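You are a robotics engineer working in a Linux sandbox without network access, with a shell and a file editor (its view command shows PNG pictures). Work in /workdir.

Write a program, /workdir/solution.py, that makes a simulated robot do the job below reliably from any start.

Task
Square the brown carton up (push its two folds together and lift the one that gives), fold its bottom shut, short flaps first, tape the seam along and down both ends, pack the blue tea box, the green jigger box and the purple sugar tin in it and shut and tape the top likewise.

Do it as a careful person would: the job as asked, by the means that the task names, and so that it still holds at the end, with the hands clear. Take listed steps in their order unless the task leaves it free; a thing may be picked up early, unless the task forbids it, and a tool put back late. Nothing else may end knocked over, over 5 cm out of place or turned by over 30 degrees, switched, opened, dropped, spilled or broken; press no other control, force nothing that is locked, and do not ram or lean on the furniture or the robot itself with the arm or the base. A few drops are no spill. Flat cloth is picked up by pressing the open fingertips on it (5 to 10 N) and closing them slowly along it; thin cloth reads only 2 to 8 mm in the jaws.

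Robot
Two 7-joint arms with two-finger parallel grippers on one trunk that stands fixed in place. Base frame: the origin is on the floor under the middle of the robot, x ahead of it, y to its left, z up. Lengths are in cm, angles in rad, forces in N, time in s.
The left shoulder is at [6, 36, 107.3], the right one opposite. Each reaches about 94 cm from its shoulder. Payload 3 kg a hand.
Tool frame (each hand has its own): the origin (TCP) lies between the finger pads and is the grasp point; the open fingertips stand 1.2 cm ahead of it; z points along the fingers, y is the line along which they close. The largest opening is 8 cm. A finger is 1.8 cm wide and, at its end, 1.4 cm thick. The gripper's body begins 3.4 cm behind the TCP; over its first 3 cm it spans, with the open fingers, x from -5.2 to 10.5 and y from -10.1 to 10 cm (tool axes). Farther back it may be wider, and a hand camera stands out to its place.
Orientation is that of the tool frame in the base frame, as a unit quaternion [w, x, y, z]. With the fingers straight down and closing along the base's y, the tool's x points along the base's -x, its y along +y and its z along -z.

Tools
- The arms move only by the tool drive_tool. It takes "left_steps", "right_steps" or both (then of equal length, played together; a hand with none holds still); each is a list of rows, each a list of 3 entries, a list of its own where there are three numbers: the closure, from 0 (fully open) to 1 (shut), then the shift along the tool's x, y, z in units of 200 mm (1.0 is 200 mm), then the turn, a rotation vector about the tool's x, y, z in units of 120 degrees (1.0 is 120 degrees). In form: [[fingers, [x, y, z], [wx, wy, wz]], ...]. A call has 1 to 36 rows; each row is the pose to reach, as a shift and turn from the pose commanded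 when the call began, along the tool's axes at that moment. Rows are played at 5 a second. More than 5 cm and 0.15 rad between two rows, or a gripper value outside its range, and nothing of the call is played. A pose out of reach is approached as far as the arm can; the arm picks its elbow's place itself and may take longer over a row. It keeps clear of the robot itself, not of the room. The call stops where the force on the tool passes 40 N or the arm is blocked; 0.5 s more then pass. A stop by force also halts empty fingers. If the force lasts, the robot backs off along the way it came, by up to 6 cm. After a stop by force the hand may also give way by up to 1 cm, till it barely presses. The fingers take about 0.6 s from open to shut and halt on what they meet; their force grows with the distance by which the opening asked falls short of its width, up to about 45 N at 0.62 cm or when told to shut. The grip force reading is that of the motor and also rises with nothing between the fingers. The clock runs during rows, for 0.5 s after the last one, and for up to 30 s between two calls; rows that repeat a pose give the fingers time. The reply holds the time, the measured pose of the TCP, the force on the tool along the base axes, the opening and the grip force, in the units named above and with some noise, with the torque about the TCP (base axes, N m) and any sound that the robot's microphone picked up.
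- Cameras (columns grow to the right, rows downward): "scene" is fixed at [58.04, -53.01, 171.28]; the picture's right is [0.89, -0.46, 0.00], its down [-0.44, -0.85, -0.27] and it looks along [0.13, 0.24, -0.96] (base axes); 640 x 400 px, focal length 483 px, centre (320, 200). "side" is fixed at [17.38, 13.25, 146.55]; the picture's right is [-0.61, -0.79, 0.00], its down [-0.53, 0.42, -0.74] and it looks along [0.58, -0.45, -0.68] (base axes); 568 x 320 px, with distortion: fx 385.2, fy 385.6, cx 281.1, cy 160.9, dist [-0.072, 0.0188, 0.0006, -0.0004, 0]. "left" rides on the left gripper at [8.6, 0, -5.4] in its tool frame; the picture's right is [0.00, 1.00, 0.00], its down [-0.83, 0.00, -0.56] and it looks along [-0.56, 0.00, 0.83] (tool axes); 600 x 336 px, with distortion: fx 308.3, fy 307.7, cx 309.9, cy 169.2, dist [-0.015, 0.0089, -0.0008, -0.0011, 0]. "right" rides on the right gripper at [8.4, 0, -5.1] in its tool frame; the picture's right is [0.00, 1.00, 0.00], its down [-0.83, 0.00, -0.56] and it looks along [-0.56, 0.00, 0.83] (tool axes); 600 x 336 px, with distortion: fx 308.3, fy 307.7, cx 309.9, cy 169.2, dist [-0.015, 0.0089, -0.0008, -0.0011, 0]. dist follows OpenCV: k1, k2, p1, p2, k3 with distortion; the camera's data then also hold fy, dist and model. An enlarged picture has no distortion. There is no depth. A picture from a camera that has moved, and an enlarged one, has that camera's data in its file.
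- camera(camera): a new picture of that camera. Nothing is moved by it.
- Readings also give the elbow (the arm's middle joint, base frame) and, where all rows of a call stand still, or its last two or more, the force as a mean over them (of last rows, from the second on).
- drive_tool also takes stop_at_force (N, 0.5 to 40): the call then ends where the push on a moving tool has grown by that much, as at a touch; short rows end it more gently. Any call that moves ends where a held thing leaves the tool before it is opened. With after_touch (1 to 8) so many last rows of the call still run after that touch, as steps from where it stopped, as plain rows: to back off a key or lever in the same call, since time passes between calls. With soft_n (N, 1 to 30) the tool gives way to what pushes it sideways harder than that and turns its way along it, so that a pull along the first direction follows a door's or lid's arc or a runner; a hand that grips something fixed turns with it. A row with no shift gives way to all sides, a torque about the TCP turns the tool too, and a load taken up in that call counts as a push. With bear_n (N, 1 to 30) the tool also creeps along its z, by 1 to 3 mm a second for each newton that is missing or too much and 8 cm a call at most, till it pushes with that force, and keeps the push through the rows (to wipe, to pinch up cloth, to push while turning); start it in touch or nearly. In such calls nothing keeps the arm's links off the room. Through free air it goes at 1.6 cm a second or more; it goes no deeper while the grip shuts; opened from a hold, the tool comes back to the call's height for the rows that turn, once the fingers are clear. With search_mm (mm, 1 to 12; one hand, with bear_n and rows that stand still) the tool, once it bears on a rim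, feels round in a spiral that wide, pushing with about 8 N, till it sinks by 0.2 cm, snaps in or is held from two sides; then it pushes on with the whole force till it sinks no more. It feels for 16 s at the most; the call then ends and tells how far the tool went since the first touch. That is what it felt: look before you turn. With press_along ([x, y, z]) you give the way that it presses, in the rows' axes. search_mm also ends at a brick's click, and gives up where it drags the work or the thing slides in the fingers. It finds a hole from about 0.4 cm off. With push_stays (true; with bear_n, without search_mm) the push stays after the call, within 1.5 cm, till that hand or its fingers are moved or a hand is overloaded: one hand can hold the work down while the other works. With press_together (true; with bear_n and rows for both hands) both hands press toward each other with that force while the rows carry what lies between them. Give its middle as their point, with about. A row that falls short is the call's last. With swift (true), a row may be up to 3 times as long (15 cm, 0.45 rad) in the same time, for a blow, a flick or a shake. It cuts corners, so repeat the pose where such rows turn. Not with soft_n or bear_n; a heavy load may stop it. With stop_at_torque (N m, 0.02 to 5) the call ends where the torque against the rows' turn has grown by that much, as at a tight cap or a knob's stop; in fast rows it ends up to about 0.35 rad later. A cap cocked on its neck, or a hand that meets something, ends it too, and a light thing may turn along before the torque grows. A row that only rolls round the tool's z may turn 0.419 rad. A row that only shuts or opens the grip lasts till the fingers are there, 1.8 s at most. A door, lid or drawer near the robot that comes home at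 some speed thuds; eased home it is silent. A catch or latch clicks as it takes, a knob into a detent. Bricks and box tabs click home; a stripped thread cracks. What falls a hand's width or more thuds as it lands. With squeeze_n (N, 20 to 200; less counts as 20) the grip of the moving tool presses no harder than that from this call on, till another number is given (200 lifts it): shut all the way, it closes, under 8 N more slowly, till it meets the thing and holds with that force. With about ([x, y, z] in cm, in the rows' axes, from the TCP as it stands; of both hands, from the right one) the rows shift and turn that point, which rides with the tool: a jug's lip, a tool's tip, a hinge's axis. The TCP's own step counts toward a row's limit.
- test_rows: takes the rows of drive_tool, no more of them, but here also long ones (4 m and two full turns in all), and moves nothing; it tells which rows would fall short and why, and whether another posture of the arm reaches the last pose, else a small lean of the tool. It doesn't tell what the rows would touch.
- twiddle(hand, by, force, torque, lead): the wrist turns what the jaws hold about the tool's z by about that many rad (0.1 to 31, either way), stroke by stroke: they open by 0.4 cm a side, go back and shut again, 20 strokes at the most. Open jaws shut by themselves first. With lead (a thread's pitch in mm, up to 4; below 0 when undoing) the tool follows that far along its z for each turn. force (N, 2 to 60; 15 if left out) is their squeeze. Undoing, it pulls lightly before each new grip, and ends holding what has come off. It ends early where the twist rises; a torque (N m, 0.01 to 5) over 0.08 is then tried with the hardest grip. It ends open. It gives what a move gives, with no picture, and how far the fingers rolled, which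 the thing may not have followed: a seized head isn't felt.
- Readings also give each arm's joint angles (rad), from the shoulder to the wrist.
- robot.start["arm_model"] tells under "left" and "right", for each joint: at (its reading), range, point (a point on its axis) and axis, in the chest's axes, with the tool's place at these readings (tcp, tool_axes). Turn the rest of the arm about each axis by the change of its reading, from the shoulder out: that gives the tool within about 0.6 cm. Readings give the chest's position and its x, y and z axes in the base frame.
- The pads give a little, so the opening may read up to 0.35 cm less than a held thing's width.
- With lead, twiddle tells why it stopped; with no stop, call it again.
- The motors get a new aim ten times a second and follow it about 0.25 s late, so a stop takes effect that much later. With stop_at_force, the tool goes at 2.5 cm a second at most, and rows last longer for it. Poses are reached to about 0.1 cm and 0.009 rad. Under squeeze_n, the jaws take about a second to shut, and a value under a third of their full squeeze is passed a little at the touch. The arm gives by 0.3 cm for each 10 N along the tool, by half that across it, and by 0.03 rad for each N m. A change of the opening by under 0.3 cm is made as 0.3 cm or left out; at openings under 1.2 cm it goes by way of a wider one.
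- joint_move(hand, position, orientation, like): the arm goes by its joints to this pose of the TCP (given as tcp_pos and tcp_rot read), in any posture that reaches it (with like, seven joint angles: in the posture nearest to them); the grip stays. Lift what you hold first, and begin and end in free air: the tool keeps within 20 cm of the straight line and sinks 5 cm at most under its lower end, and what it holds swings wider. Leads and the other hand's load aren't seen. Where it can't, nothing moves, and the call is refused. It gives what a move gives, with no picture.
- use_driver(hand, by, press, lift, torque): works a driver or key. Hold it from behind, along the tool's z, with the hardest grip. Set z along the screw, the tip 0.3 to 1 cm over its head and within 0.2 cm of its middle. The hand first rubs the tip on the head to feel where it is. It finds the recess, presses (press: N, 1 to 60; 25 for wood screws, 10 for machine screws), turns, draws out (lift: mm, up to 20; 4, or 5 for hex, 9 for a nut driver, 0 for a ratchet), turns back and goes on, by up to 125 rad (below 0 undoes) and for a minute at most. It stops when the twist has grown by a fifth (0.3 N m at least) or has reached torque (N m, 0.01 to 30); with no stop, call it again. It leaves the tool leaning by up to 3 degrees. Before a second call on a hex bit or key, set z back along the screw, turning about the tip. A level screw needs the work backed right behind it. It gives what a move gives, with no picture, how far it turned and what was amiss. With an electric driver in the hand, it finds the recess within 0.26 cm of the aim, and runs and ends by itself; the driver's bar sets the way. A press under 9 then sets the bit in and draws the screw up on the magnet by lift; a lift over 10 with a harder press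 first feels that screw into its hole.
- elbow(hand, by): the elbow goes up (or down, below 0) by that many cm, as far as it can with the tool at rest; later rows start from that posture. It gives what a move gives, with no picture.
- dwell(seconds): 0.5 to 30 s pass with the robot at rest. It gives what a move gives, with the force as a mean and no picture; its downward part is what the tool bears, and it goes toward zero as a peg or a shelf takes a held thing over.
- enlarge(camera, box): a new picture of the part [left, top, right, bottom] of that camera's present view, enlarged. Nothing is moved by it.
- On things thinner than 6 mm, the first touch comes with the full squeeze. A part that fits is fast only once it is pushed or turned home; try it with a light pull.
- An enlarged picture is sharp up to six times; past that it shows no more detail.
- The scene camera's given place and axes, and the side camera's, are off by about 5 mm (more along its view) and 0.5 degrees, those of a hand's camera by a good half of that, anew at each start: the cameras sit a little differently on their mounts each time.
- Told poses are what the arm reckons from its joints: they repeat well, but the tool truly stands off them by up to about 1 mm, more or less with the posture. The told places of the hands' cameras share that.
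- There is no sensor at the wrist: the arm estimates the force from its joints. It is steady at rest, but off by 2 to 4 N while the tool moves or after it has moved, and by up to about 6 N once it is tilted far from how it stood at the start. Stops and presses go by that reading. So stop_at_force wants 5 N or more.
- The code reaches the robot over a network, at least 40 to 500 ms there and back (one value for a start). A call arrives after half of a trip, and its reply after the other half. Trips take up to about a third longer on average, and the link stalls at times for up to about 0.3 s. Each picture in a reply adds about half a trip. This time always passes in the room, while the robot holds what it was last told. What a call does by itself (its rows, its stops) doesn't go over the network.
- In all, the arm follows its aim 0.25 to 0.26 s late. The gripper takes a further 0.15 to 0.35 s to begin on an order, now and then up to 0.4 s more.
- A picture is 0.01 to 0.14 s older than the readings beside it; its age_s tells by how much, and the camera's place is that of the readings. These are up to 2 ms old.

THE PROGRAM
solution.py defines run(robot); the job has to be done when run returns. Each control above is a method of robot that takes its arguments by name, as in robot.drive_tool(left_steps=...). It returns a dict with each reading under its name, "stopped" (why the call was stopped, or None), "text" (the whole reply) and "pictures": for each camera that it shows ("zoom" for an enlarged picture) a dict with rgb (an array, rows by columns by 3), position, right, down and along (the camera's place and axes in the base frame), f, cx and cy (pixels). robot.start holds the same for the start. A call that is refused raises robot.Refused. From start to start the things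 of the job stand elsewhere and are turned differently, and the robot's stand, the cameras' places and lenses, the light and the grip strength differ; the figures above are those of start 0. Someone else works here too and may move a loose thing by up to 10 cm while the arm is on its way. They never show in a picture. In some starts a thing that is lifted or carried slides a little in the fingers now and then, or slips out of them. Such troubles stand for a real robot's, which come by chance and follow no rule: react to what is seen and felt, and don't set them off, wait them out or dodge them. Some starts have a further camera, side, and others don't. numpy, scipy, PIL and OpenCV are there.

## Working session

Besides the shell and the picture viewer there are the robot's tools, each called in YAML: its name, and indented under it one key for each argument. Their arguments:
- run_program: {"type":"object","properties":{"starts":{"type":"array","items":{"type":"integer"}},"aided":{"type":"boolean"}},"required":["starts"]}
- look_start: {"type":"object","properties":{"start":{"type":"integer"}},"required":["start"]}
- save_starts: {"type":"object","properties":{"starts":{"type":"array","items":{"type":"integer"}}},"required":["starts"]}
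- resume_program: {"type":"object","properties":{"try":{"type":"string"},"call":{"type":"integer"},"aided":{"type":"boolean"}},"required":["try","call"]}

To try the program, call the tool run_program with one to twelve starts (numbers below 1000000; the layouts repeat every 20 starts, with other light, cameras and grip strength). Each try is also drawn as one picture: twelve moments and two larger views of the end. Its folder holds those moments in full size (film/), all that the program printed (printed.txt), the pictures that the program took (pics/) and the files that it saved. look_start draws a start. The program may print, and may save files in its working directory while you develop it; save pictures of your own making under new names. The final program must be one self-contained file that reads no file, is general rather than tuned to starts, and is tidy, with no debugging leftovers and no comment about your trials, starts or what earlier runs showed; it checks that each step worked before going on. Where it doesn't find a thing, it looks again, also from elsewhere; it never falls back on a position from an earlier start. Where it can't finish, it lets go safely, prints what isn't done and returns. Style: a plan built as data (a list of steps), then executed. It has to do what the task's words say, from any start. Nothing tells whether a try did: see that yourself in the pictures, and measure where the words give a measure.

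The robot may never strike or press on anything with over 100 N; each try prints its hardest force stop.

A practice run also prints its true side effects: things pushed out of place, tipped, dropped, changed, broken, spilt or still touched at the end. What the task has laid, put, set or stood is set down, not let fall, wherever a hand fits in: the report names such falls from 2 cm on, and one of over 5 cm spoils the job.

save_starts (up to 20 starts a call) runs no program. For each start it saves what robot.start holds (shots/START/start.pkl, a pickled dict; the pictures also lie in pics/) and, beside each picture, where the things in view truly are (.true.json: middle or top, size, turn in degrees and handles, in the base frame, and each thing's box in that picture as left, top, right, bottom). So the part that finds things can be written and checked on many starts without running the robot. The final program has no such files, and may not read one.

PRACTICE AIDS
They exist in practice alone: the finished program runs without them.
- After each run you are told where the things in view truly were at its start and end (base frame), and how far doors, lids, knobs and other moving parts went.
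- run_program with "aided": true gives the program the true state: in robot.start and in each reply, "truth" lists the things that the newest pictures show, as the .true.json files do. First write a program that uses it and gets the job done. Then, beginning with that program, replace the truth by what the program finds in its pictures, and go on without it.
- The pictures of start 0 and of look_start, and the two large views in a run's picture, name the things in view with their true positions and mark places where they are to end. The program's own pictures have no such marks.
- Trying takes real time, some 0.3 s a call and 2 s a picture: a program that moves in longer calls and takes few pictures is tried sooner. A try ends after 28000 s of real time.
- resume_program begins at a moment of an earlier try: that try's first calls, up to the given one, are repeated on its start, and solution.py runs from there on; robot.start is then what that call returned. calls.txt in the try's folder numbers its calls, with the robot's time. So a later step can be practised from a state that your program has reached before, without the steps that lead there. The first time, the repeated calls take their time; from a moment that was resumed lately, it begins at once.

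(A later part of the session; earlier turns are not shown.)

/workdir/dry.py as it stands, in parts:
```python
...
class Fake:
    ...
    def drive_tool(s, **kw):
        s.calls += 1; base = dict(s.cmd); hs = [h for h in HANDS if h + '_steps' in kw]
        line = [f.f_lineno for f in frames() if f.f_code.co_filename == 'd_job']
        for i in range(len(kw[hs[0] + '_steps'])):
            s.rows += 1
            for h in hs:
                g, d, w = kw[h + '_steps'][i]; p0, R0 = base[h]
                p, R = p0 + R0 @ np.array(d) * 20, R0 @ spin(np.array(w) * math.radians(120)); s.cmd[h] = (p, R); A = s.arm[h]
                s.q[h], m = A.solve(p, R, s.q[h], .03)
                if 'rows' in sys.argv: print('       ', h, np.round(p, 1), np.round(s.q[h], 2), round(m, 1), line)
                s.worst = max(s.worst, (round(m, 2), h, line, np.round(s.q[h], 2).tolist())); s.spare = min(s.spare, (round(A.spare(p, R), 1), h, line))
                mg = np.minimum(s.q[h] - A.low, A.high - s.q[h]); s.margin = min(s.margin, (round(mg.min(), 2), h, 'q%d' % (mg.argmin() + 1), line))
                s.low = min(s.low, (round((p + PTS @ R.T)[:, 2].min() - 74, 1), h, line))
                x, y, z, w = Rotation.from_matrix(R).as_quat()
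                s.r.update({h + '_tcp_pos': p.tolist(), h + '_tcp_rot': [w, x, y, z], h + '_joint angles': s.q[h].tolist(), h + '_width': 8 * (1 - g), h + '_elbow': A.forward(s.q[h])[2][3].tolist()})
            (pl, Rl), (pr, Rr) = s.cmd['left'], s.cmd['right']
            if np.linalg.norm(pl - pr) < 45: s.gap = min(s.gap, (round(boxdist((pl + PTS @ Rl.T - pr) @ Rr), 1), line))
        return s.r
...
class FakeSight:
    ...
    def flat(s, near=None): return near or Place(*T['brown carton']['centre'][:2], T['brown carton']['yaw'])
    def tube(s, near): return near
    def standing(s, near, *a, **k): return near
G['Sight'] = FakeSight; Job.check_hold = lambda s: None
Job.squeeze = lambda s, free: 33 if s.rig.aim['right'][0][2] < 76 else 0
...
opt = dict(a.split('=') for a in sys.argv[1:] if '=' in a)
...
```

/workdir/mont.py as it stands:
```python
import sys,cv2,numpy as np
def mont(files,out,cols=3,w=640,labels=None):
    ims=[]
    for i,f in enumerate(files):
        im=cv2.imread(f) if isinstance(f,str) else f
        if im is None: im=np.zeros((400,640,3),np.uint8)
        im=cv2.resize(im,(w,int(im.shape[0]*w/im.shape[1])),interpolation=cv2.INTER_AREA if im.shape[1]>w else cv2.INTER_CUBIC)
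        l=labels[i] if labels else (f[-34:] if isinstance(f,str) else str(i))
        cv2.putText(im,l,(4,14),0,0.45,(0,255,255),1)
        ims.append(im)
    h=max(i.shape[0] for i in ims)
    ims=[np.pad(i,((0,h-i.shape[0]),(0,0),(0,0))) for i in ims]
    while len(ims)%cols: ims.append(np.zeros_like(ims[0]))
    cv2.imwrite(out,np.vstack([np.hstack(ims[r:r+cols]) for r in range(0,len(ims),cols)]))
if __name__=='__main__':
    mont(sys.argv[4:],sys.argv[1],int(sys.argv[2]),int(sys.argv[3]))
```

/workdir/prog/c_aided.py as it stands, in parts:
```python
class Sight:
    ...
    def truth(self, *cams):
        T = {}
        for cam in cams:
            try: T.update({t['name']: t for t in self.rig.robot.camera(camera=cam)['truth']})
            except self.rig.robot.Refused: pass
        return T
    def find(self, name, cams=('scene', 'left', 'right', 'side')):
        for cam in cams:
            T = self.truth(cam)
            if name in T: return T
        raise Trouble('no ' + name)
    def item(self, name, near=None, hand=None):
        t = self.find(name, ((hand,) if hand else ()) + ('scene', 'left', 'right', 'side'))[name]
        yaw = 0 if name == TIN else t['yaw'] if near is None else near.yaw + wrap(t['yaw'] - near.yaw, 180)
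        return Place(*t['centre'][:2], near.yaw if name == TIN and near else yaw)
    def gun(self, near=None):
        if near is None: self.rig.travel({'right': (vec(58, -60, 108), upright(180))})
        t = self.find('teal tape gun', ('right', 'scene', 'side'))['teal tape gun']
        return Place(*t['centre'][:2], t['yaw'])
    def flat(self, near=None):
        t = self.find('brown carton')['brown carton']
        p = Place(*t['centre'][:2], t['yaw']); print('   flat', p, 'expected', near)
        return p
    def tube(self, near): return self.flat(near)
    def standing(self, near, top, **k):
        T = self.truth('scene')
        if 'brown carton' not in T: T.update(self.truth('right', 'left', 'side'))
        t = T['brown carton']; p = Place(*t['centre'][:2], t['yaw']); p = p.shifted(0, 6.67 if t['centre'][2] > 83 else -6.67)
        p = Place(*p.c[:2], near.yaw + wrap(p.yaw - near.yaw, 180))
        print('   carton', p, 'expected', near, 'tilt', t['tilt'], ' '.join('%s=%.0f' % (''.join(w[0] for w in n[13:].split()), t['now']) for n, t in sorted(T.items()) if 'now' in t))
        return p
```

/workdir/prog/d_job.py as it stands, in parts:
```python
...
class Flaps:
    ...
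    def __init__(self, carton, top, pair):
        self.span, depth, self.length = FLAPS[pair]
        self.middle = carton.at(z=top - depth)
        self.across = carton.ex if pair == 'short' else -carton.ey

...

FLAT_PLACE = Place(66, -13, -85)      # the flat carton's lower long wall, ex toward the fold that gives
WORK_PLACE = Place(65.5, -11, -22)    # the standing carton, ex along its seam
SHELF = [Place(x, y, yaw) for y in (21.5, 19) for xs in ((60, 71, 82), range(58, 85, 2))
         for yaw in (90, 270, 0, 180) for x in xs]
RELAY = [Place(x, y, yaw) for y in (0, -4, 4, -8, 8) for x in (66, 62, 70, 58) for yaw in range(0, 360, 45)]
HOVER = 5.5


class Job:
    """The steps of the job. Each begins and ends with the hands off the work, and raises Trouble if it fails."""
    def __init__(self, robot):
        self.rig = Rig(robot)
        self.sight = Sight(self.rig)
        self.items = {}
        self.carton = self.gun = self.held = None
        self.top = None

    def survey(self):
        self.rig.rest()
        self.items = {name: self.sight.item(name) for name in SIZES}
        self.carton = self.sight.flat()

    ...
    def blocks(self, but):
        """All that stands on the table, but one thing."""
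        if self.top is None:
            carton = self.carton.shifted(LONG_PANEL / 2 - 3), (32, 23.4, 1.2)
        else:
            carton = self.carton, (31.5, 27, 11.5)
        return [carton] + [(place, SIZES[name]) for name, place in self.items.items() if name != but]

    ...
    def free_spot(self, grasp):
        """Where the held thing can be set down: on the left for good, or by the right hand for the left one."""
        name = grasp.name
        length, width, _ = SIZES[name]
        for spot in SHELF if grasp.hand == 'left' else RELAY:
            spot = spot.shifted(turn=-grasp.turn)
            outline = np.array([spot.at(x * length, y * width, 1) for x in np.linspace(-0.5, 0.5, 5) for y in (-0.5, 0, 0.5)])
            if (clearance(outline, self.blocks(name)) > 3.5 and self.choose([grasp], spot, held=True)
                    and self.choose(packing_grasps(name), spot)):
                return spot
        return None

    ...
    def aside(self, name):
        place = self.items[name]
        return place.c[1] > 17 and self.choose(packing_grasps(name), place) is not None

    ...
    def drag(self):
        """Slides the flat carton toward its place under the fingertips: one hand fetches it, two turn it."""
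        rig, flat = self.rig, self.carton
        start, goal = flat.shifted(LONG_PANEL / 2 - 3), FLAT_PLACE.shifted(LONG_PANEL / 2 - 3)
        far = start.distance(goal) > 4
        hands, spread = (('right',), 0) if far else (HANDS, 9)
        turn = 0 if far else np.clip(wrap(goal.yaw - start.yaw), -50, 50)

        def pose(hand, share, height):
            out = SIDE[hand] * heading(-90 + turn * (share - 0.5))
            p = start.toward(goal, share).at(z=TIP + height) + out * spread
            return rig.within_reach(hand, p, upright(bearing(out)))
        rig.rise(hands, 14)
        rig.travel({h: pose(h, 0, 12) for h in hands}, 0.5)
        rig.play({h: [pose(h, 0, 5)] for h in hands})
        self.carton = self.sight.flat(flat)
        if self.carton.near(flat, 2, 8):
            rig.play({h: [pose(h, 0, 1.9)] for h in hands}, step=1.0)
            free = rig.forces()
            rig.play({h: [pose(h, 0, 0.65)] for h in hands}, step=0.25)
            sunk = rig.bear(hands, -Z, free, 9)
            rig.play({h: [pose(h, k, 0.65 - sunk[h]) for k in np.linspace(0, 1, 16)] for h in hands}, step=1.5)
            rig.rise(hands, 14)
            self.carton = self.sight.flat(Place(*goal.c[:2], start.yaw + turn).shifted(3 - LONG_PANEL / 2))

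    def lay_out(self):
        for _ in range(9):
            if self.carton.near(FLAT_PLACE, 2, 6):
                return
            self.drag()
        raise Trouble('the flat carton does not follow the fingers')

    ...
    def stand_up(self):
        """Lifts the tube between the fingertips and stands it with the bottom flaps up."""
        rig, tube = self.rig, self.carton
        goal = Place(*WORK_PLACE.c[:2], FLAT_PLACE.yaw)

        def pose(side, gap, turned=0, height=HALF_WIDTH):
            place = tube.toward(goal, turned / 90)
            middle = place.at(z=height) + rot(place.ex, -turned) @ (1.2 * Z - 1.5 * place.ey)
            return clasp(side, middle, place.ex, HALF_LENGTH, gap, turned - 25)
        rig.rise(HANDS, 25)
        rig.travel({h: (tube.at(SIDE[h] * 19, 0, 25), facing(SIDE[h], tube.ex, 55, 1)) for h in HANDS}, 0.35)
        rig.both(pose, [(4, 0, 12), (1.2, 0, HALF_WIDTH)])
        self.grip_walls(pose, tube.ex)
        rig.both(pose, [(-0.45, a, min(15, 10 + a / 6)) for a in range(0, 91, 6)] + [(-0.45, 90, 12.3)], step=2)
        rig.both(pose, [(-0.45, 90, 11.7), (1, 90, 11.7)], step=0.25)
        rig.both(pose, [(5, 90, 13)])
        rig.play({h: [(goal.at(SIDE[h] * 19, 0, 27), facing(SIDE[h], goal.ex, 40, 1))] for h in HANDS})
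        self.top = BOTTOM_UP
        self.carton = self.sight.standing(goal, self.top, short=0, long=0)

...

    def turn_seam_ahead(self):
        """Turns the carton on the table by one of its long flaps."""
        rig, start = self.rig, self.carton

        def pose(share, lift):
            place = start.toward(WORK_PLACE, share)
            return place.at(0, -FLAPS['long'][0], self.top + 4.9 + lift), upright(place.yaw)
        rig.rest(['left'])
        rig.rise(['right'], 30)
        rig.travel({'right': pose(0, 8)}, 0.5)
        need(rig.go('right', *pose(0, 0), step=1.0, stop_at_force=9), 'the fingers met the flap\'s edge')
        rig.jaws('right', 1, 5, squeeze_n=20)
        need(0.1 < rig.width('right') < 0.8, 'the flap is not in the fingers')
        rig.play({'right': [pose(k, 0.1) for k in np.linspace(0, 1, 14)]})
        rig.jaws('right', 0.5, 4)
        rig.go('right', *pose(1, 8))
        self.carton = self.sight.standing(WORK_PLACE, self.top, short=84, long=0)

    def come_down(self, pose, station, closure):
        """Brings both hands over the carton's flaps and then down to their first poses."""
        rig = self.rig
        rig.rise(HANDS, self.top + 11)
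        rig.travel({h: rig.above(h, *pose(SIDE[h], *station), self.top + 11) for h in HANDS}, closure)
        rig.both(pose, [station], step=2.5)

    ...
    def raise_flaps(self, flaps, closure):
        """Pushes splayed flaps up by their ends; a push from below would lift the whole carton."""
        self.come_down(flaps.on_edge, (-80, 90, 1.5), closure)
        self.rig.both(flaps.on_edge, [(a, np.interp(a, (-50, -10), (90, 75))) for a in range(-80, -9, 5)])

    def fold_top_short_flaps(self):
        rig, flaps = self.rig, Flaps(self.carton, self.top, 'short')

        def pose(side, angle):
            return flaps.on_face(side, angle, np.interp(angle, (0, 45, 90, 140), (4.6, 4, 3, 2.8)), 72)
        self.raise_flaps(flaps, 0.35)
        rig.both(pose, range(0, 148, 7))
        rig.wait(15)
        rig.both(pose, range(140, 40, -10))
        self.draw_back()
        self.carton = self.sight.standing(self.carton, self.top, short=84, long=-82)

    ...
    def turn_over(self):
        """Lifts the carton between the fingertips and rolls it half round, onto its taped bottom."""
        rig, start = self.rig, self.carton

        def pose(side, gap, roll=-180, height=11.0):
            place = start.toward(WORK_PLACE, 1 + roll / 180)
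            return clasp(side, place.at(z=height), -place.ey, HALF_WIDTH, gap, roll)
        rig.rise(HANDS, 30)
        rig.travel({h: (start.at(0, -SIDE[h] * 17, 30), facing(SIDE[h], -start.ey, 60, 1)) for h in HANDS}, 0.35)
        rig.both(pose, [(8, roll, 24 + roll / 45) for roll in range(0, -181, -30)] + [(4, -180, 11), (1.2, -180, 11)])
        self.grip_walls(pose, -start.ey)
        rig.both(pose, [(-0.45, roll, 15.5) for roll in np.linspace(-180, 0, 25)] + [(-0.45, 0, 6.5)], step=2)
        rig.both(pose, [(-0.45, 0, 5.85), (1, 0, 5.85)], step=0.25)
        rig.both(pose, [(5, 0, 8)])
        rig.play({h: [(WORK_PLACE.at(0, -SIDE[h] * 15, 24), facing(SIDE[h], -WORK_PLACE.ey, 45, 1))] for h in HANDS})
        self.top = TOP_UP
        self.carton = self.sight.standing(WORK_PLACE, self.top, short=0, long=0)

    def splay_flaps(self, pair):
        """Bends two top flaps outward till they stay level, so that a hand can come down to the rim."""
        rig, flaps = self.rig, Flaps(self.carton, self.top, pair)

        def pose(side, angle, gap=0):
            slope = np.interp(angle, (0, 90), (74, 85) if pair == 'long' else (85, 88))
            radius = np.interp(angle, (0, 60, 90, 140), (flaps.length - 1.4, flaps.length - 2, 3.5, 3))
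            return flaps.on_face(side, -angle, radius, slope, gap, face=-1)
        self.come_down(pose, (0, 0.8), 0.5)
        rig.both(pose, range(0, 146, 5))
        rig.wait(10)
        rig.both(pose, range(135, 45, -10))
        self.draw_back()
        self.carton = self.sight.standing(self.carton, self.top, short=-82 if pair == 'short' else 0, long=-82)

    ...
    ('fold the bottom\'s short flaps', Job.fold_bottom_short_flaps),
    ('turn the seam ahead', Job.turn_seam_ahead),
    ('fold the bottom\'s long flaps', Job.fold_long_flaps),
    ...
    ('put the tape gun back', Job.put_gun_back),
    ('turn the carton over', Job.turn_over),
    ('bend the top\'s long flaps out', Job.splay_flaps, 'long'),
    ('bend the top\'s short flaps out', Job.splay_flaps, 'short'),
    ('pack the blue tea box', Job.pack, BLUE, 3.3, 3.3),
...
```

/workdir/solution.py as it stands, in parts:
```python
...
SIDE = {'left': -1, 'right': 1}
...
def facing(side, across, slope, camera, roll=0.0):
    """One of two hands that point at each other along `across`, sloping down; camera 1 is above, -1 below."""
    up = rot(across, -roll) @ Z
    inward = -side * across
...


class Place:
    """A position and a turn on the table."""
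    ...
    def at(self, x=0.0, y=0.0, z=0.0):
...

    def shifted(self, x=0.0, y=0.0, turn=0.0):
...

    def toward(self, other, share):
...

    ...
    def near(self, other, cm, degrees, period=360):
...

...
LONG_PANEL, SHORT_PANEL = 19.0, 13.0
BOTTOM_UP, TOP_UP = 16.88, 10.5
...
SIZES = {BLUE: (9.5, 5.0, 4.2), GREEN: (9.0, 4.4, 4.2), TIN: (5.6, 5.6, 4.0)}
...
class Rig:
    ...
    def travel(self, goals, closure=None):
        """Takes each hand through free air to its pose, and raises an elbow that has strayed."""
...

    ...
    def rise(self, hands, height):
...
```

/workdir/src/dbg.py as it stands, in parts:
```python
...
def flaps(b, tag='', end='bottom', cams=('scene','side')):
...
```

```bash
cd /workdir; cat shots/7/pics/000_scene.true.json | head -150; ls runs/051*; ls runs/051*/pics | head -30; nproc; free -g
```

```text
{"time_s": 0.0, "things": [{"name": "brown carton", "centre": [65.2, -26.4, 74.2], "size": [19.0, 10.1, 0.4], "yaw": -83.0, "tilt": 0, "foot_top_z": [74.0, 74.3]}, {"name": "blue tea box", "centre": [75.6, -5.8, 76.1], "size": [9.5, 5.0, 4.2], "yaw": 95.0, "tilt": 0, "foot_top_z": [74.0, 78.2], "box": [270, 156, 304, 195]}, {"name": "brown carton inside", "top": [60.8, -27.0, 80.8], "size": [17.8, 11.8], "yaw": -83.0}, {"name": "green jigger box", "centre": [76.8, 15.2, 76.1], "size": [9.0, 4.4, 4.2], "yaw": 19.0, "tilt": 0, "foot_top_z": [74.0, 78.2], "box": [239, 103, 271, 138]}, {"name": "purple sugar tin", "centre": [66.3, 5.7, 76.0], "size": [5.6, 5.6, 4.0], "yaw": 93.0, "tilt": 0, "foot_top_z": [74.0, 78.0], "box": [228, 149, 250, 172]}, {"name": "brown carton left bottom flap", "centre": [56.9, -24.5, 74.8], "handles": [[54.7, -26.9, 74.9]], "moves": "turns", "axis": [0.13, -0.99, 0.03], "pivot": [60.2, -24.1, 74.8], "now": 0.0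, "shut_open": [90.0, 0.0], "box": [244, 241, 287, 292]}, {"name": "brown carton front bottom flap", "centre": [56.9, -27.5, 74.2], "handles": [[54.1, -24.8, 74.2]], "moves": "turns", "axis": [-0.13, 0.99, 0.0], "pivot": [60.2, -27.1, 74.2], "now": 0.0, "shut_open": [90.0, 0.0], "box": [250, 271, 287, 305]}, {"name": "brown carton back bottom flap", "centre": [58.6, -40.4, 75.0], "handles": [[56.5, -43.8, 75.0]], "moves": "turns", "axis": [0.13, -0.99, 0.0], "pivot": [61.9, -40.0, 75.0], "now": 0.0, "shut_open": [90.0, 0.0], "box": [267, 279, 333, 354]}, {"name": "brown carton left wall", "centre": [64.8, -23.4, 74.8], "moves": "turns", "axis": [-0.99, -0.13, 0.0], "pivot": [65.7, -29.9, 74.8], "now": 2.0, "shut_open": [90.0, 0.0], "box": [258, 219, 315, 276]}, {"name": "brown carton right bottom flap", "centre": [59.4, -43.3, 74.4], "handles": [[56.7, -41.6, 74.3]], "moves": "turns", "axis": [-0.13, 0.99, -0.03], "pivot": [62.7, -42.9, 74.4], "now": -0.0, "shut_open": [90.0, 0.0]}, {"name": "brown carton back wall", "centre": [66.9, -39.3, 75.0], "moves": "turns", "axis": [-0.99, -0.13, 0.0], "pivot": [68.1, -48.7, 74.8], "now": 178.0, "shut_open": [90.0, 0.0], "box": [286, 253, 365, 337]}, {"name": "brown carton right wall", "centre": [67.3, -42.3, 74.4], "moves": "turns", "axis": [-0.99, -0.13, 0.0], "pivot": [66.5, -35.9, 74.3], "now": 2.0, "shut_open": [90.0, 0.0]}, {"name": "brown carton left top flap", "centre": [72.8, -22.4, 74.8], "handles": [[75.2, -22.1, 74.8]], "moves": "turns", "axis": [-0.13, 0.99, -0.03], "pivot": [69.5, -22.8, 74.8], "now": 0.0, "shut_open": [90.0, 0.0], "box": [286, 206, 333, 253]}, {"name": "brown carton front top flap", "centre": [73.5, -25.3, 74.2], "handles": [[76.0, -25.0, 74.2]], "moves": "turns", "axis": [0.13, -0.99, 0.0], "pivot":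 [70.3, -25.8, 74.2], "now": 0.0, "shut_open": [90.0, 0.0], "box": [305, 205, 335, 253]}, {"name": "brown carton back top flap", "centre": [75.2, -38.2, 75.0], "handles": [[77.7, -37.9, 75.0]], "moves": "turns", "axis": [-0.13, 0.99, 0.0], "pivot": [71.9, -38.7, 75.0], "now": 0.0, "shut_open": [90.0, 0.0], "box": [318, 239, 383, 308]}]}calls.txt
film
film.png
log.txt
pics
printed.txt
solution.py
states.txt
000_left.json
000_left.png
000_right.json
000_right.png
000_scene.json
000_scene.png
000_side.json
000_side.png
002_scene.json
002_scene.png
003_scene.json
003_scene.png
004_scene.json
004_scene.png
005_scene.json
005_scene.png
009_left.json
009_left.png
027_left.json
027_left.png
045_left.json
045_left.png
065_scene.json
065_scene.png
071_scene.json
071_scene.png
074_scene.json
074_scene.png
092_scene.json
092_scene.png
2
               total        used        free      shared  buff/cache   available
Mem:               3           0           3           0           0           3
Swap:              0           0           0
```

```bash
cd /workdir; python3 mont.py v/m.png 3 640 shots/{2,7,15,6,11,13}/pics/000_scene.png; python3 lay.py | cut -c1-200; python3 mont.py v/m.png 3 640 shots/{2,7,15,6,11,13}/pics/000_scene.png; cat runs/051*/printed.txt | tail -40
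```

```text
 0 carton [75.2, -37.3] -153 | b [61.9, -17.6] 49 | g [68.7, 5.0] -145 | p [86.6, -13.1] 132
 1 carton [72.6, -27.7]  -95 | b [85.3, 4.4] 180 | g [80.6, -7.7] 87 | p [57.9, -9.8] 96
 2 carton [67.5, -24.5]  -83 | b [86.3, 6.5] -134 | g [74.1, 1.0] -15 | p [88.2, -6.2] -175
 3 carton [78.3, -17.6] -119 | b [59.2, -7.5] -88 | g [66.6, 7.4] 47 | p [77.0, 0.7] -156
 4 carton [78.0, -22.6] -117 | b [64.0, 3.1] -93 | g [76.9, 7.6] -71 | p [87.8, 2.7] -83 | t [75.0, -60.1] 10
 5 carton [72.1, -28.5] -100 | b [65.9, -5.7] 112 | g [86.4, -13.1] -57 | p [80.1, -0.3] 7
 6 carton [75.1, -32.2] -116 | b [81.9, 7.1] -48 | g [68.1, 13.1] 0 | p [78.8, -9.4] -179
 7 carton [65.2, -26.4]  -83 | b [75.6, -5.8] 95 | g [76.8, 15.2] 19 | p [66.3, 5.7] 93
 8 carton [76.7, -31.5] -109 | b [60.1, 6.9] 59 | g [87.5, 4.1] -60 | p [73.9, -13.9] 5 | t [75.0, -65.1] 10
 9 carton [70.1, -34.7]  -49 | b [68.4, -9.8] -13 | g [67.5, -0.2] -151 | p [82.3, -6.5] -106
10 carton [75.7, -28.8] -120 | b [60.3, -14.8] -72 | g [61.2, 5.9] 152 | p [71.8, 0.6] -59
11 carton [68.4, -25.7]   47 | b [66.3, -1.5] 49 | g [72.6, 16.7] -67 | p [83.6, 6.4] -66 | t [75.0, -60.1] 10
12 carton [69.0, -30.0]  -67 | b [68.3, 6.9] -61 | g [66.3, -5.2] 23 | p [79.6, -5.4] -138
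13 carton [68.8, -19.4]  -73 | b [85.7, -0.5] 37 | g [73.2, 10.2] -4 | p [87.5, 18.5] -33
14 carton [71.0, -32.0] -111 | b [80.7, -2.6] 165 | g [66.5, -1.2] 180 | p [68.0, -11.1] -33
15 carton [73.8, -23.4]  -97 | b [77.0, -6.0] -69 | g [88.0, -5.9] 106 | p [81.1, 13.5] -109
16 carton [73.8, -15.9]  -82 | b [63.9, 11.6] 11 | g [75.2, 1.6] -7 | p [74.8, 11.9] -37
17 carton [76.9, -24.0]  -84 | b [70.4, 6.1] -34 | g [67.0, -6.3] -176 | p [81.1, 4.3] -90 | t [75.0, -65.1] 10
18 carton [67.6, -22.3]  -81 | b [57.2, 2.2] -108 | g [71.3, -1.7] 124 | p [90.4, 8.1] 51
19 carton [74.8, -17.2] -140 | b [64.1, 7.8] 117 | g [76.0, 5.7] 40 | p [89.5, 7.0] -50
0 find the carton and the things (call 0, t=0)
   flat (65.20, -26.40, -83.0 deg) expected None
1 set the things aside (call 5, t=3)
2 square the carton up (call 48, t=93)
   flat (65.20, -26.40, -83.0 deg) expected (65.20, -26.40, -83.0 deg)
   flat (65.90, -13.50, -83.0 deg) expected (65.77, -13.02, -83.0 deg)
   flat (65.90, -13.50, -83.0 deg) expected (65.90, -13.50, -83.0 deg)
   flat (66.10, -15.20, -83.0 deg) expected (65.90, -13.50, -83.0 deg)
3 stand the carton bottom up (call 72, t=158)
   carton (65.44, -10.92, -85.0 deg) expected (65.50, -11.00, -85.0 deg) tilt 90 bbf=0 btf=0 bw=90 fbf=0 ftf=0 lbf=0 ltf=0 lw=90 rbf=0 rw=90
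4 fold the bottom's short flaps (call 81, t=183)
   carton (65.44, -10.82, -85.0 deg) expected (65.44, -10.92, -85.0 deg) tilt 90 bbf=0 btf=-0 bw=90 fbf=0 ftf=1 lbf=83 ltf=0 lw=90 rbf=84 rw=90
5 turn the seam ahead (call 89, t=216)
   carton (65.30, -11.22, -22.0 deg) expected (65.50, -11.00, -22.0 deg) tilt 90 bbf=0 btf=-0 bw=93 fbf=-0 ftf=1 lbf=83 ltf=0 lw=87 rbf=84 rw=87
6 fold the bottom's long flaps (call 100, t=246)
   carton (65.80, -11.32, -22.0 deg) expected (65.30, -11.22, -22.0 deg) tilt 90 bbf=53 btf=0 bw=90 fbf=53 ftf=1 lbf=87 ltf=0 lw=90 rbf=87 rw=90
7 take the tape gun (call 111, t=277)
FAILED 7 Trouble('no teal tape gun') [('take_gun', 887), ('gun', 364), ('find', 358)]
clock: 280.5
left_tcp_pos: [67.36, 3.22, 101.9]
left_tcp_rot: [0.142, 0.804, 0.538, -0.209]
left_force: [-1.0, 1.3, -1.3]
left_torque: [-0.24, 0.18, 0.01]
left_width: 7.16
left_gripper_force: 0.1
left_joint angles: [0.101, 0.531, 0.34, 1.536, 0.38, 1.124, -1.737]
left_elbow: [28.29, 31.0, 130.58]
right_tcp_pos: [43.91, -46.02, 105.97]
right_tcp_rot: [0.001, 0.001, 1.0, -0.001]
right_force: [0.9, 1.1, -1.8]
right_torque: [0.04, 0.04, 0.0]
right_width: 7.24
right_gripper_force: 0.1
right_joint angles: [-0.428, -0.471, 0.162, 2.573, 0.084, 1.033, -0.326]
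right_elbow: [0.11, -31.81, 139.19]
right joints allow a turn about the tool's z of: [3.142, -4.189]
chest position: [0.01, -0.01, 107.3]
chest axes: [[1.0, 0.0, 0.0], [0.0, 1.0, 0.0], [0.0, 0.0, 1.0]]
```

View /workdir/v/m.png

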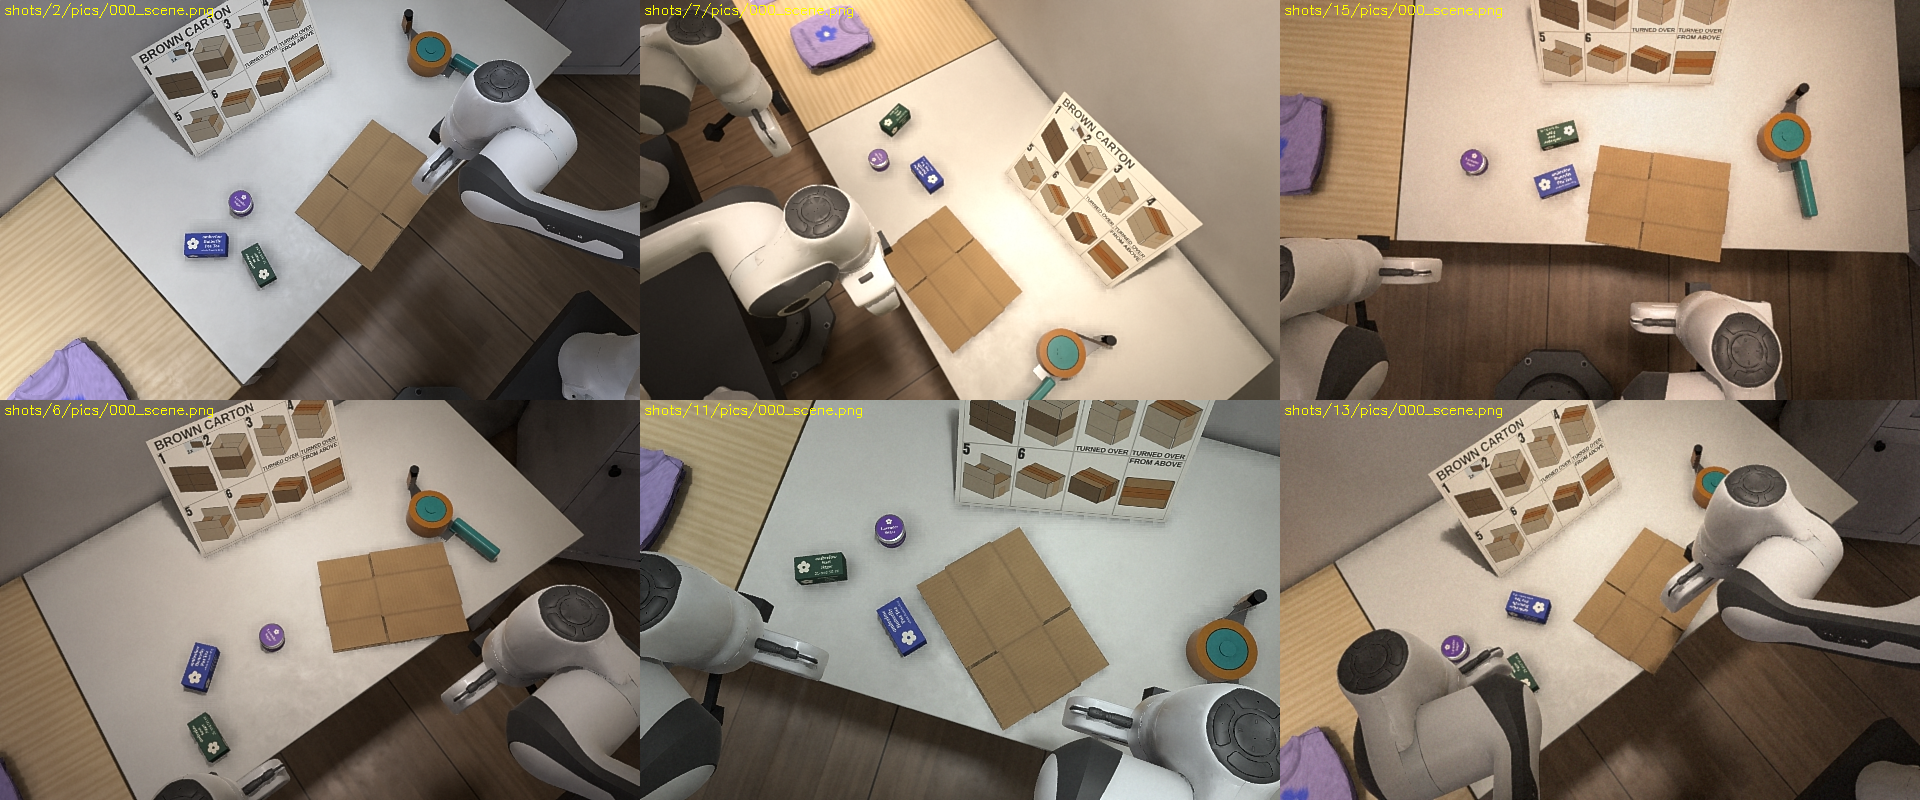

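```bash
cd /workdir; python3 - <<'EOF'
import re
s=open('prog/d_job.py').read()
def rep(a,b,n=1):
    global s
    assert s.count(a)>=1, a
    if n: assert s.count(a)==n,(a,s.count(a))
    s=s.replace(a,b)
rep('''FLAT_PLACE = Place(66, -13, -85)      # the flat carton's lower long wall, ex toward the fold that gives
WORK_PLACE = Place(65.5, -11, -22)    # the standing carton, ex along its seam
SHELF = [Place(x, y, yaw) for y in (21.5, 19) for xs in ((60, 71, 82), range(58, 85, 2))
         for yaw in (90, 270, 0, 180) for x in xs]
RELAY = [Place(x, y, yaw) for y in (0, -4, 4, -8, 8) for x in (66, 62, 70, 58) for yaw in range(0, 360, 45)]
HOVER = 5.5
''','''class Bench:
    """Where the work is done: as near to the robot as the table's edge allows."""

    def __init__(self, edge):
        x = max(66.5, edge + 9)
        y = np.interp(x, (66.5, 72), (-10, -2))
        self.flat = Place(x, y - 4, -85)      # the flat carton's lower long wall, ex toward the fold that gives
        self.bottom = Place(x, y - 3, -15)    # the standing carton, ex along its seam
        self.top = Place(x, y, -40)
        first = max(60, edge + 4)
        self.shelf = [Place(x, y, yaw) for y in (25, 22) for xs in (np.linspace(first, first + 19, 3), np.arange(first, 86, 2))
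                      for yaw in (90, 270) for x in xs]
        self.relay = [Place(x + dx, y, yaw) for y in (0, 4, -4, 8, -8, 12) for dx in (0, -3, 3, 6) for yaw in range(0, 360, 45)]


HOVER = 5.5
''')
rep('''        self.carton = self.gun = self.held = None
''','''        self.bench = self.carton = self.gun = self.held = None
''')
rep('''        self.items = {name: self.sight.item(name) for name in SIZES}
''','''        self.bench = Bench(self.sight.table_edge())
        self.items = {name: self.sight.item(name) for name in SIZES}
''')
rep('''            carton = self.carton.shifted(LONG_PANEL / 2 - 3), (32, 23.4, 1.2)
        else:
            carton = self.carton, (31.5, 27, 11.5)
        return [carton] + [''','''            carton = [(self.carton.shifted(LONG_PANEL / 2 - 3), (32, 23.4, 1.2))]
        else:
            carton = [(self.carton, (31.5, 13, 11.5)), (self.carton, (19, 27, 11.5))]
        return carton + [''')
rep('''        for spot in SHELF if grasp.hand == 'left' else RELAY:
''','''        for spot in (self.bench.shelf if grasp.hand == 'left' else []) + self.bench.relay:
''')
rep('''        return place.c[1] > 17 and''','''        return place.c[1] > 20 and''')
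rep('FLAT_PLACE.shifted','self.bench.flat.shifted')
rep('near(FLAT_PLACE','near(self.bench.flat')
rep('''        goal = Place(*WORK_PLACE.c[:2], FLAT_PLACE.yaw)''','''        goal = Place(*self.bench.bottom.c[:2], self.bench.flat.yaw)''')
rep('''    def turn_seam_ahead(self):
        """Turns the carton on the table by one of its long flaps."""
        rig, start = self.rig, self.carton

        def pose(share, lift):
            place = start.toward(WORK_PLACE, share)
''','''    def turn_carton(self):
        """Turns the carton on the table by one of its long flaps, so that the tape gun can follow its seam."""
        rig, start = self.rig, self.carton
        goal = self.bench.top if self.top == TOP_UP else self.bench.bottom

        def pose(share, lift):
            place = start.toward(goal, share)
''')
rep('''        rig.rise(['right'], 30)
        rig.travel({'right': pose(0, 8)}, 0.5)''','''        rig.rise(['right'], self.top + 13)
        rig.travel({'right': pose(0, 8)}, 0.5)''')
rep('''self.sight.standing(WORK_PLACE, self.top, short=84, long=0)''','''self.sight.standing(goal, self.top, short=0 if self.top == TOP_UP else 84, long=0)''')
rep('''        rig, start = self.rig, self.carton

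        def pose(side, gap, roll=-180, height=11.0):
            place = start.toward(WORK_PLACE, 1 + roll / 180)''','''        rig, start, goal = self.rig, self.carton, self.bench.bottom

        def pose(side, gap, roll=-180, height=11.0):
            place = start.toward(goal, 1 + roll / 180)''')
rep('''(WORK_PLACE.at(0, -SIDE[h] * 15, 24), facing(SIDE[h], -WORK_PLACE.ey, 45, 1))''','''(goal.at(0, -SIDE[h] * 15, 24), facing(SIDE[h], -goal.ey, 45, 1))''')
rep('''self.sight.standing(WORK_PLACE, self.top, short=0, long=0)''','''self.sight.standing(goal, self.top, short=0, long=0)''')
rep('''    ('turn the seam ahead', Job.turn_seam_ahead),''','''    ('turn the bottom\\'s seam ahead', Job.turn_carton),''')
rep('''    ('turn the carton over', Job.turn_over),
''','''    ('turn the carton over', Job.turn_over),
    ('turn the carton for packing', Job.turn_carton),
''')
rep('''        self.middle = carton.at(z=top - depth)
''','''        nearer = (0, 0) if top != TOP_UP else (0, -3) if pair == 'short' else (-3.5, 0)
        self.middle = carton.at(*nearer, top - depth)
''')
rep("self.raise_flaps(flaps, 0.35)","self.raise_flaps(flaps, 0.7)")
rep("self.come_down(pose, (0, 0.8), 0.5)","self.come_down(pose, (0, 0.8), 0.7 if pair == 'short' else 0.5)")
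open('prog/d_job.py','w').write(s)
d=open('dry.py').read()
d=d.replace("    def tube(s, near)","    def table_edge(s): return float(opt.get('edge', EDGE.get(k, 52)))\n    def tube(s, near)")
d=d.replace("G['Sight'] = FakeSight","EDGE = {15: 62.5, 2: 58, 6: 57.5, 13: 57.5, 16: 57}\nG['Sight'] = FakeSight")
open('dry.py','w').write(d)
c=open('prog/c_aided.py').read()
c=c.replace("    def flat(self","    def table_edge(self): return EDGE\n    def flat(self",1)
c=c.replace("""        t = self.find('teal tape gun', ('right', 'scene', 'side'))['teal tape gun']
        return Place(*t['centre'][:2], t['yaw'])""","""        self.truth('right')
        return Place(*GUN)""")
open('prog/c_aided.py','w').write(c)
EOF
grep -n "75\.\|gun" src/gun0.py | head -10; grep -h "gun" runs/045*/solution.py | head; (python3 dry.py 7 v edge=52 > v/a.txt &  python3 dry.py 15 v > v/b.txt; wait); cut -c1-250 v/a.txt; cut -c1-250 v/b.txt
```

```text
4:def gun_pose(P, travel, lean, up=Z):
9:def take_gun(b, G, yaw):
        if n == 'brown carton' or (n == 'teal tape gun' and t['tilt']): print('|', n[6:], t['centre'], t['yaw'], t['tilt'], end=' ')
        elif not any(w in n for w in ('carton', 'box', 'tin', 'leaflet', 'gun')): print('|', t, end=' ')
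def gun_pose(P, travel, lean, up=Z):
def take_gun(b, G, yaw):
START 7
  0 find the carton and the things: miss - gap (np.float64(20.7), [133]) low (np.float64(34.8), 'left', [133]) margin (np.float64(0.47), 'right', 'q4', [133]) spare (26.9, 'left', [133]) 0s
     take green jigger box (76.80, 15.20, 19.0 deg) left turn 0 skew 0 pitch 0 roll 0 back 0 -> (60.00, 25.00, 90.0 deg)
     take purple sugar tin (66.30, 5.70, 0.0 deg) left turn 0 skew 0 pitch 0 roll 0 back 0 -> (69.50, 25.00, 90.0 deg)
     take blue tea box (75.60, -5.80, 95.0 deg) left turn 0 skew 0 pitch -20 roll 0 back 0 -> (79.00, 25.00, 90.0 deg)
  1 set the things aside: miss - gap (99,) low (np.float64(2.3), 'left', [204, 232]) margin (np.float64(0.5), 'left', 'q4', [226]) spare (2.0, 'left', [182, 231]) 0s
  2 square the carton up: miss - gap (np.float64(7.8), [319]) low (np.float64(-1.3), 'left', [322]) margin (np.float64(0.48), 'right', 'q4', [254, 270, 296]) spare (7.6, 'left', [310]) 0s
  3 stand the carton bottom up: miss - gap (np.float64(19.4), [348]) low (np.float64(1.8), 'left', [334, 350]) margin (np.float64(0.24), 'right', 'q7', [351]) spare (9.4, 'right', [353]) 0s
  4 fold the bottom's short flaps: miss - gap (np.float64(5.6), [368]) low (np.float64(15.2), 'left', [368]) margin (np.float64(0.72), 'left', 'q7', [368]) spare (15.1, 'right', [366]) 0s
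  5 turn the bottom's seam ahead: miss - gap (np.float64(26.5), [382]) low (np.float64(24.9), 'left', [382]) margin (np.float64(0.5), 'left', 'q4', [382]) spare (15.0, 'right', [384]) 0s
  6 fold the bottom's long flaps: miss - gap (np.float64(2.5), [435]) low (np.float64(13.7), 'left', [435]) margin (np.float64(0.53), 'left', 'q4', [397, 432]) spare (6.2, 'left', [397, 432]) 0s
  7 take the tape gun: miss - gap (np.float64(22.1), [522]) low (np.float64(6.3), 'right', [532]) margin (np.float64(0.67), 'right', 'q2', [532]) spare (4.7, 'right', [532]) 0s
  8 tape the bottom: miss - gap (np.float64(1.4), [579]) low (np.float64(14.0), 'right', [558, 585]) margin (np.float64(0.15), 'right', 'q4', [558, 586]) spare (7.6, 'left', [550, 582]) 0s
  9 put the tape gun back: miss - gap (np.float64(23.6), [540]) low (np.float64(6.1), 'right', [542]) margin (np.float64(0.47), 'right', 'q4', [544]) spare (3.8, 'right', [544]) 0s
  10 turn the carton over: miss - gap (np.float64(17.5), [453]) low (np.float64(0.8), 'left', [454]) margin (np.float64(0.48), 'right', 'q4', [450]) spare (5.1, 'left', [453]) 0s
  11 turn the carton for packing: miss - gap (np.float64(20.2), [382]) low (np.float64(18.8), 'right', [385]) margin (np.float64(0.5), 'left', 'q4', [382]) spare (8.8, 'left', [382]) 0s
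  12 bend the top's long flaps out: miss - gap (np.float64(0.3), [397, 468]) low (np.float64(11.6), 'left', [469]) margin (np.float64(0.52), 'left', 'q4', [397, 468]) spare (5.5, 'left', [403, 472]) 0s
  13 bend the top's short flaps out: miss - gap (np.float64(3.4), [397, 468]) low (np.float64(11.8), 'left', [469]) margin (np.float64(0.7), 'right', 'q4', [397, 468]) spare (9.2, 'right', [469]) 0s
     take blue tea box (79.00, 25.00, 90.0 deg) left turn 0 skew 0 pitch 15 roll 0 back 2.3   14 pack the blue tea box: miss - gap (np.float64(25.0), [487]) low (np.float64(6.7), 'left', [182, 479]) margin (np.float64(0.47), 'right', 'q4', [478]) spa
     take green jigger box (60.00, 25.00, 90.0 deg) left turn 0 skew 0 pitch 15 roll 0 back 2.3   15 pack the green jigger box: miss - gap (np.float64(25.0), [499]) low (np.float64(6.7), 'left', [182, 479]) margin (np.float64(0.65), 'left', 'q2', [49
     take purple sugar tin (69.50, 25.00, 90.0 deg) left turn 180 skew 0 pitch 0 roll 0 back 0.0   16 pack the purple sugar tin: miss - gap (np.float64(25.7), [162, 174, 479]) low (np.float64(7.5), 'left', [182, 479]) margin (np.float64(0.36), 'left'
  17 fold the top's short flaps: miss - gap (np.float64(2.6), [417]) low (np.float64(9.1), 'left', [417]) margin (np.float64(0.49), 'right', 'q4', [397, 408, 416]) spare (6.5, 'right', [397, 408, 416]) 0s
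  18 fold the top's long flaps: miss - gap (np.float64(2.5), [435]) low (np.float64(7.3), 'left', [435]) margin (np.float64(0.28), 'right', 'q6', [435]) spare (4.8, 'left', [435]) 0s
  19 take the tape gun again: miss - gap (np.float64(20.1), [522]) low (np.float64(6.3), 'right', [532]) margin (np.float64(0.66), 'right', 'q4', [522]) spare (4.7, 'right', [532]) 0s
  20 tape the top: miss (np.float64(3.54), 'left', [589], [0.09, 1.13, 0.41, 0.63, 0.02, 1.58, 1.18]) gap (np.float64(1.4), [579]) low (np.float64(7.6), 'right', [558, 585]) margin (np.float64(0.03), 'right', 'q5', [558, 581]) spare (-3.6, 'left', [5
  21 put the tape gun back again: miss (np.float64(28.63), 'right', [540], [-1.39, 0.67, 1.33, 1.96, 2.83, -0.55, -2.51]) gap (np.float64(22.8), [540]) low (np.float64(6.1), 'right', [542]) margin (np.float64(0.03), 'right', 'q2', [540]) spare (-3.0,
  22 clear the hands: miss - gap (99,) low (99,) margin (9,) spare (99,) 0s
  calls 263 rows 2275
START 15
  0 find the carton and the things: miss - gap (99,) low (np.float64(32.1), 'left', [133]) margin (np.float64(0.47), 'right', 'q4', [133]) spare (24.3, 'left', [133]) 0s
     take purple sugar tin (81.10, 13.50, 0.0 deg) left turn 0 skew 0 pitch 0 roll 0 back 0 -> (66.50, 25.00, 90.0 deg)
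     take blue tea box (77.00, -6.00, -69.0 deg) left turn 180 skew 0 pitch -20 roll 0 back 0 -> (76.00, 25.00, -90.0 deg)
  TROUBLE 1 set the things aside no hand can get at the green jigger box
  calls 26 rows 152
```

```bash
cd /workdir; sed -i 's/s.worst = max(s.worst, (round(m, 2)/s.worst = max(s.worst, (round(float(m), 2)/; s/round(A.spare(p, R), 1)/round(float(A.spare(p, R)), 1)/; s/round(mg.min(), 2)/round(float(mg.min()), 2)/; s/(round((p + PTS @ R.T)\[:, 2\].min() - 74, 1)/(round(float((p + PTS @ R.T)[:, 2].min()) - 74, 1)/; s/(round(boxdist((pl + PTS @ Rl.T - pr) @ Rr), 1)/(round(float(boxdist((pl + PTS @ Rl.T - pr) @ Rr)), 1)/' dry.py; python3 dry.py 7 v rows edge=52 > v/a.txt; awk '/^  7 take/,/^  8 tape/' v/a.txt | grep right | awk 'NR%10==1' | cut -c1-130; echo; awk '/^  19 take/,/^  21 put/' v/a.txt | grep right | awk 'NR%8==1' | cut -c1-130
```

```text
  7 take the tape gun: miss - gap (22.1, [522]) low (6.3, 'right', [532]) margin (0.67, 'right', 'q2', [532]) spare (4.7, 'right',
        right [ 81.  -16.9 105.1] [ 0.05  0.71 -0.04  1.49  1.76  1.36  0.85] 0.0 [558, 572]
        right [ 78.  -16.1 105.1] [ 0.06  0.62 -0.04  1.63  1.77  1.36  0.79] 0.0 [558, 565, 574]
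        right [ 77.8 -16.  109.6] [ 0.06  0.54 -0.04  1.64  1.76  1.35  0.85] 0.0 [558, 575]
        right [ 76.4 -15.6 112.1] [ 0.07  0.47 -0.04  1.69  1.75  1.33  0.87] 0.0 [558, 563, 576]
        right [ 73.7 -14.9 111.1] [ 0.08  0.41 -0.03  1.81  1.77  1.33  0.82] 0.0 [558, 577]
        right [ 68.1 -13.4 110.8] [ 0.1   0.26 -0.01  2.02  1.8   1.31  0.58] 0.0 [558, 581]
        right [ 62.6 -11.9 110.5] [0.12 0.13 0.   2.21 1.85 1.3  0.36] 0.0 [558, 581]
        right [ 56.9 -10.4 109.5] [0.15 0.01 0.03 2.39 1.9  1.28 0.15] 0.0 [558, 581]
        right [ 51.2  -8.9 108.3] [ 0.18 -0.1   0.06  2.55  1.97  1.26 -0.06] 0.0 [558, 581]
        right [ 46.4  -7.6 107.1] [ 0.21 -0.2   0.1   2.68  2.05  1.25 -0.24] 0.0 [558, 583]
        right [ 43.   -6.7 106. ] [ 0.24 -0.25  0.13  2.77  2.11  1.25 -0.37] 0.0 [558, 583]
        right [ 41.3  -6.3 103.7] [ 0.25 -0.22  0.14  2.81  2.16  1.27 -0.49] 0.0 [558, 583]
        right [ 43.3  -6.8 103. ] [ 0.22 -0.15  0.12  2.76  2.12  1.29 -0.5 ] 0.0 [558, 565, 584]
        right [43.7 -6.9 99. ] [ 0.21 -0.01  0.11  2.74  2.12  1.34 -0.6 ] 0.0 [558, 585]
        right [39.9 -5.9 99. ] [ 0.25 -0.09  0.15  2.83  2.2   1.34 -0.54] 0.0 [558, 586]
        right [ 48.6  -8.2 112. ] [ 0.22 -0.26  0.06  2.61  1.98  1.21  0.45] 0.0 [558, 590]

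  19 take the tape gun again: miss - gap (20.1, [522]) low (6.3, 'right', [532]) margin (0.66, 'right', 'q4', [522]) spare (4.7, '
        right [ 78.9 -20.4 101.8] [0.01 0.52 0.05 1.84 2.15 1.06 0.53] 0.0 [558, 572]
        right [ 76.3 -18.2  98.8] [0.03 0.52 0.07 1.92 2.21 1.08 0.43] 0.0 [558, 565, 574]
        right [ 75.4 -17.5 100.3] [0.04 0.48 0.08 1.96 2.22 1.06 0.43] 0.0 [558, 575]
        right [ 75.8 -17.8 103.9] [0.04 0.42 0.08 1.95 2.19 1.02 0.5 ] 0.0 [558, 575]
        right [ 74.3 -16.6 105.8] [0.05 0.35 0.09 2.   2.21 1.   0.5 ] 0.0 [558, 563, 576]
        right [ 72.9 -15.4 104.8] [0.06 0.34 0.1  2.04 2.25 1.01 0.45] 0.0 [558, 577]
        right [ 69.6 -12.6 104.6] [0.1  0.28 0.12 2.14 2.33 1.   0.3 ] 0.0 [558, 581]
        right [ 66.   -9.6 104.3] [0.14 0.22 0.15 2.23 2.42 0.99 0.11] 0.0 [558, 581]
        right [ 62.5  -6.6 104.1] [ 0.19  0.16  0.18  2.3   2.52  0.98 -0.09] 0.0 [558, 581]
        right [ 58.9  -3.6 103.1] [ 0.24  0.14  0.21  2.37  2.63  0.99 -0.28] 0.0 [558, 581]
        right [ 55.3  -0.6 102.1] [ 0.29  0.12  0.25  2.42  2.74  1.   -0.47] 0.0 [558, 581]
        right [ 51.7   2.4 101.2] [-0.44  0.23  1.07  2.45  2.83  0.97 -0.82] 0.0 [558, 581]
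        right [ 49.4   4.3 100.3] [-0.78  0.92  1.4   2.43  2.83  0.82 -1.58] 0.3 [558, 583]
        right [47.3  6.1 99.4] [-0.77  1.21  1.39  2.44  2.83  0.82 -1.94] 0.7 [558, 583]
        right [46.5  6.8 97.3] [-0.76  1.39  1.36  2.43  2.83  0.82 -2.15] 0.1 [558, 583]
        right [47.7  5.7 96.6] [-0.78  1.39  1.35  2.41  2.8   0.78 -2.13] 0.0 [558, 565, 584]
        right [48.4  5.2 94.6] [-0.78  1.42  1.31  2.39  2.74  0.77 -2.1 ] 0.0 [558, 585]
        right [47.6  5.9 91.7] [-0.74  1.46  1.24  2.37  2.67  0.81 -2.1 ] 0.0 [558, 586]
        right [44.9  8.1 93.6] [-0.72  1.53  1.28  2.41  2.75  0.86 -2.06] 0.0 [558, 586]
        right [ 52.3   1.9 105.7] [-0.91  0.61  1.54  2.4   2.83  0.73 -0.66] 0.0 [558, 590]
        right [ 61.9 -20.2 111.7] [-1.36  1.18  1.76  2.24  2.19  0.1  -0.25] 0.0 [540]
        right [ 67.2 -43.  113. ] [-1.41  1.48  1.73  1.74  2.83 -0.55 -1.34] 15.3 [540]
        right [ 64.2 -46.8 109.2] [-1.46  0.94  1.49  1.93  2.83 -0.55 -2.14] 27.0 [540]
        right [ 61.1 -50.6 105.4] [-1.14  0.4   0.98  1.94  2.83 -0.55 -3.07] 21.1 [540]
        right [ 71.1 -61.7  92.2] [-0.51  0.73  0.24  1.47  2.83 -0.55 -3.45] 14.8 [540]
        right [ 75.4 -64.6  77.9] [-0.53  1.05  0.24  1.15  2.83 -0.55 -3.62] 17.3 [542]
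        right [ 75.4 -64.6  76.7] [-0.52  1.08  0.24  1.13  2.83 -0.55 -3.62] 17.1 [543]
        right [ 74.9 -64.3 101.1] [-0.59  0.62  0.3   1.38  2.83 -0.55 -3.62] 18.7 [544]
        right [ 68.8 -60.7 102. ] [ 0.06  0.38 -0.39  1.79  2.76 -0.06 -3.23] 0.0 [544]
        right [ 55.8 -53.  104.1] [ 0.06 -0.19 -0.38  2.5   1.52  0.35 -2.1 ] 0.0 [544]
        right [ 45.7 -47.  105.7] [-0.36 -0.45  0.05  2.59  0.18  0.91 -0.52] 0.0 [544]
```

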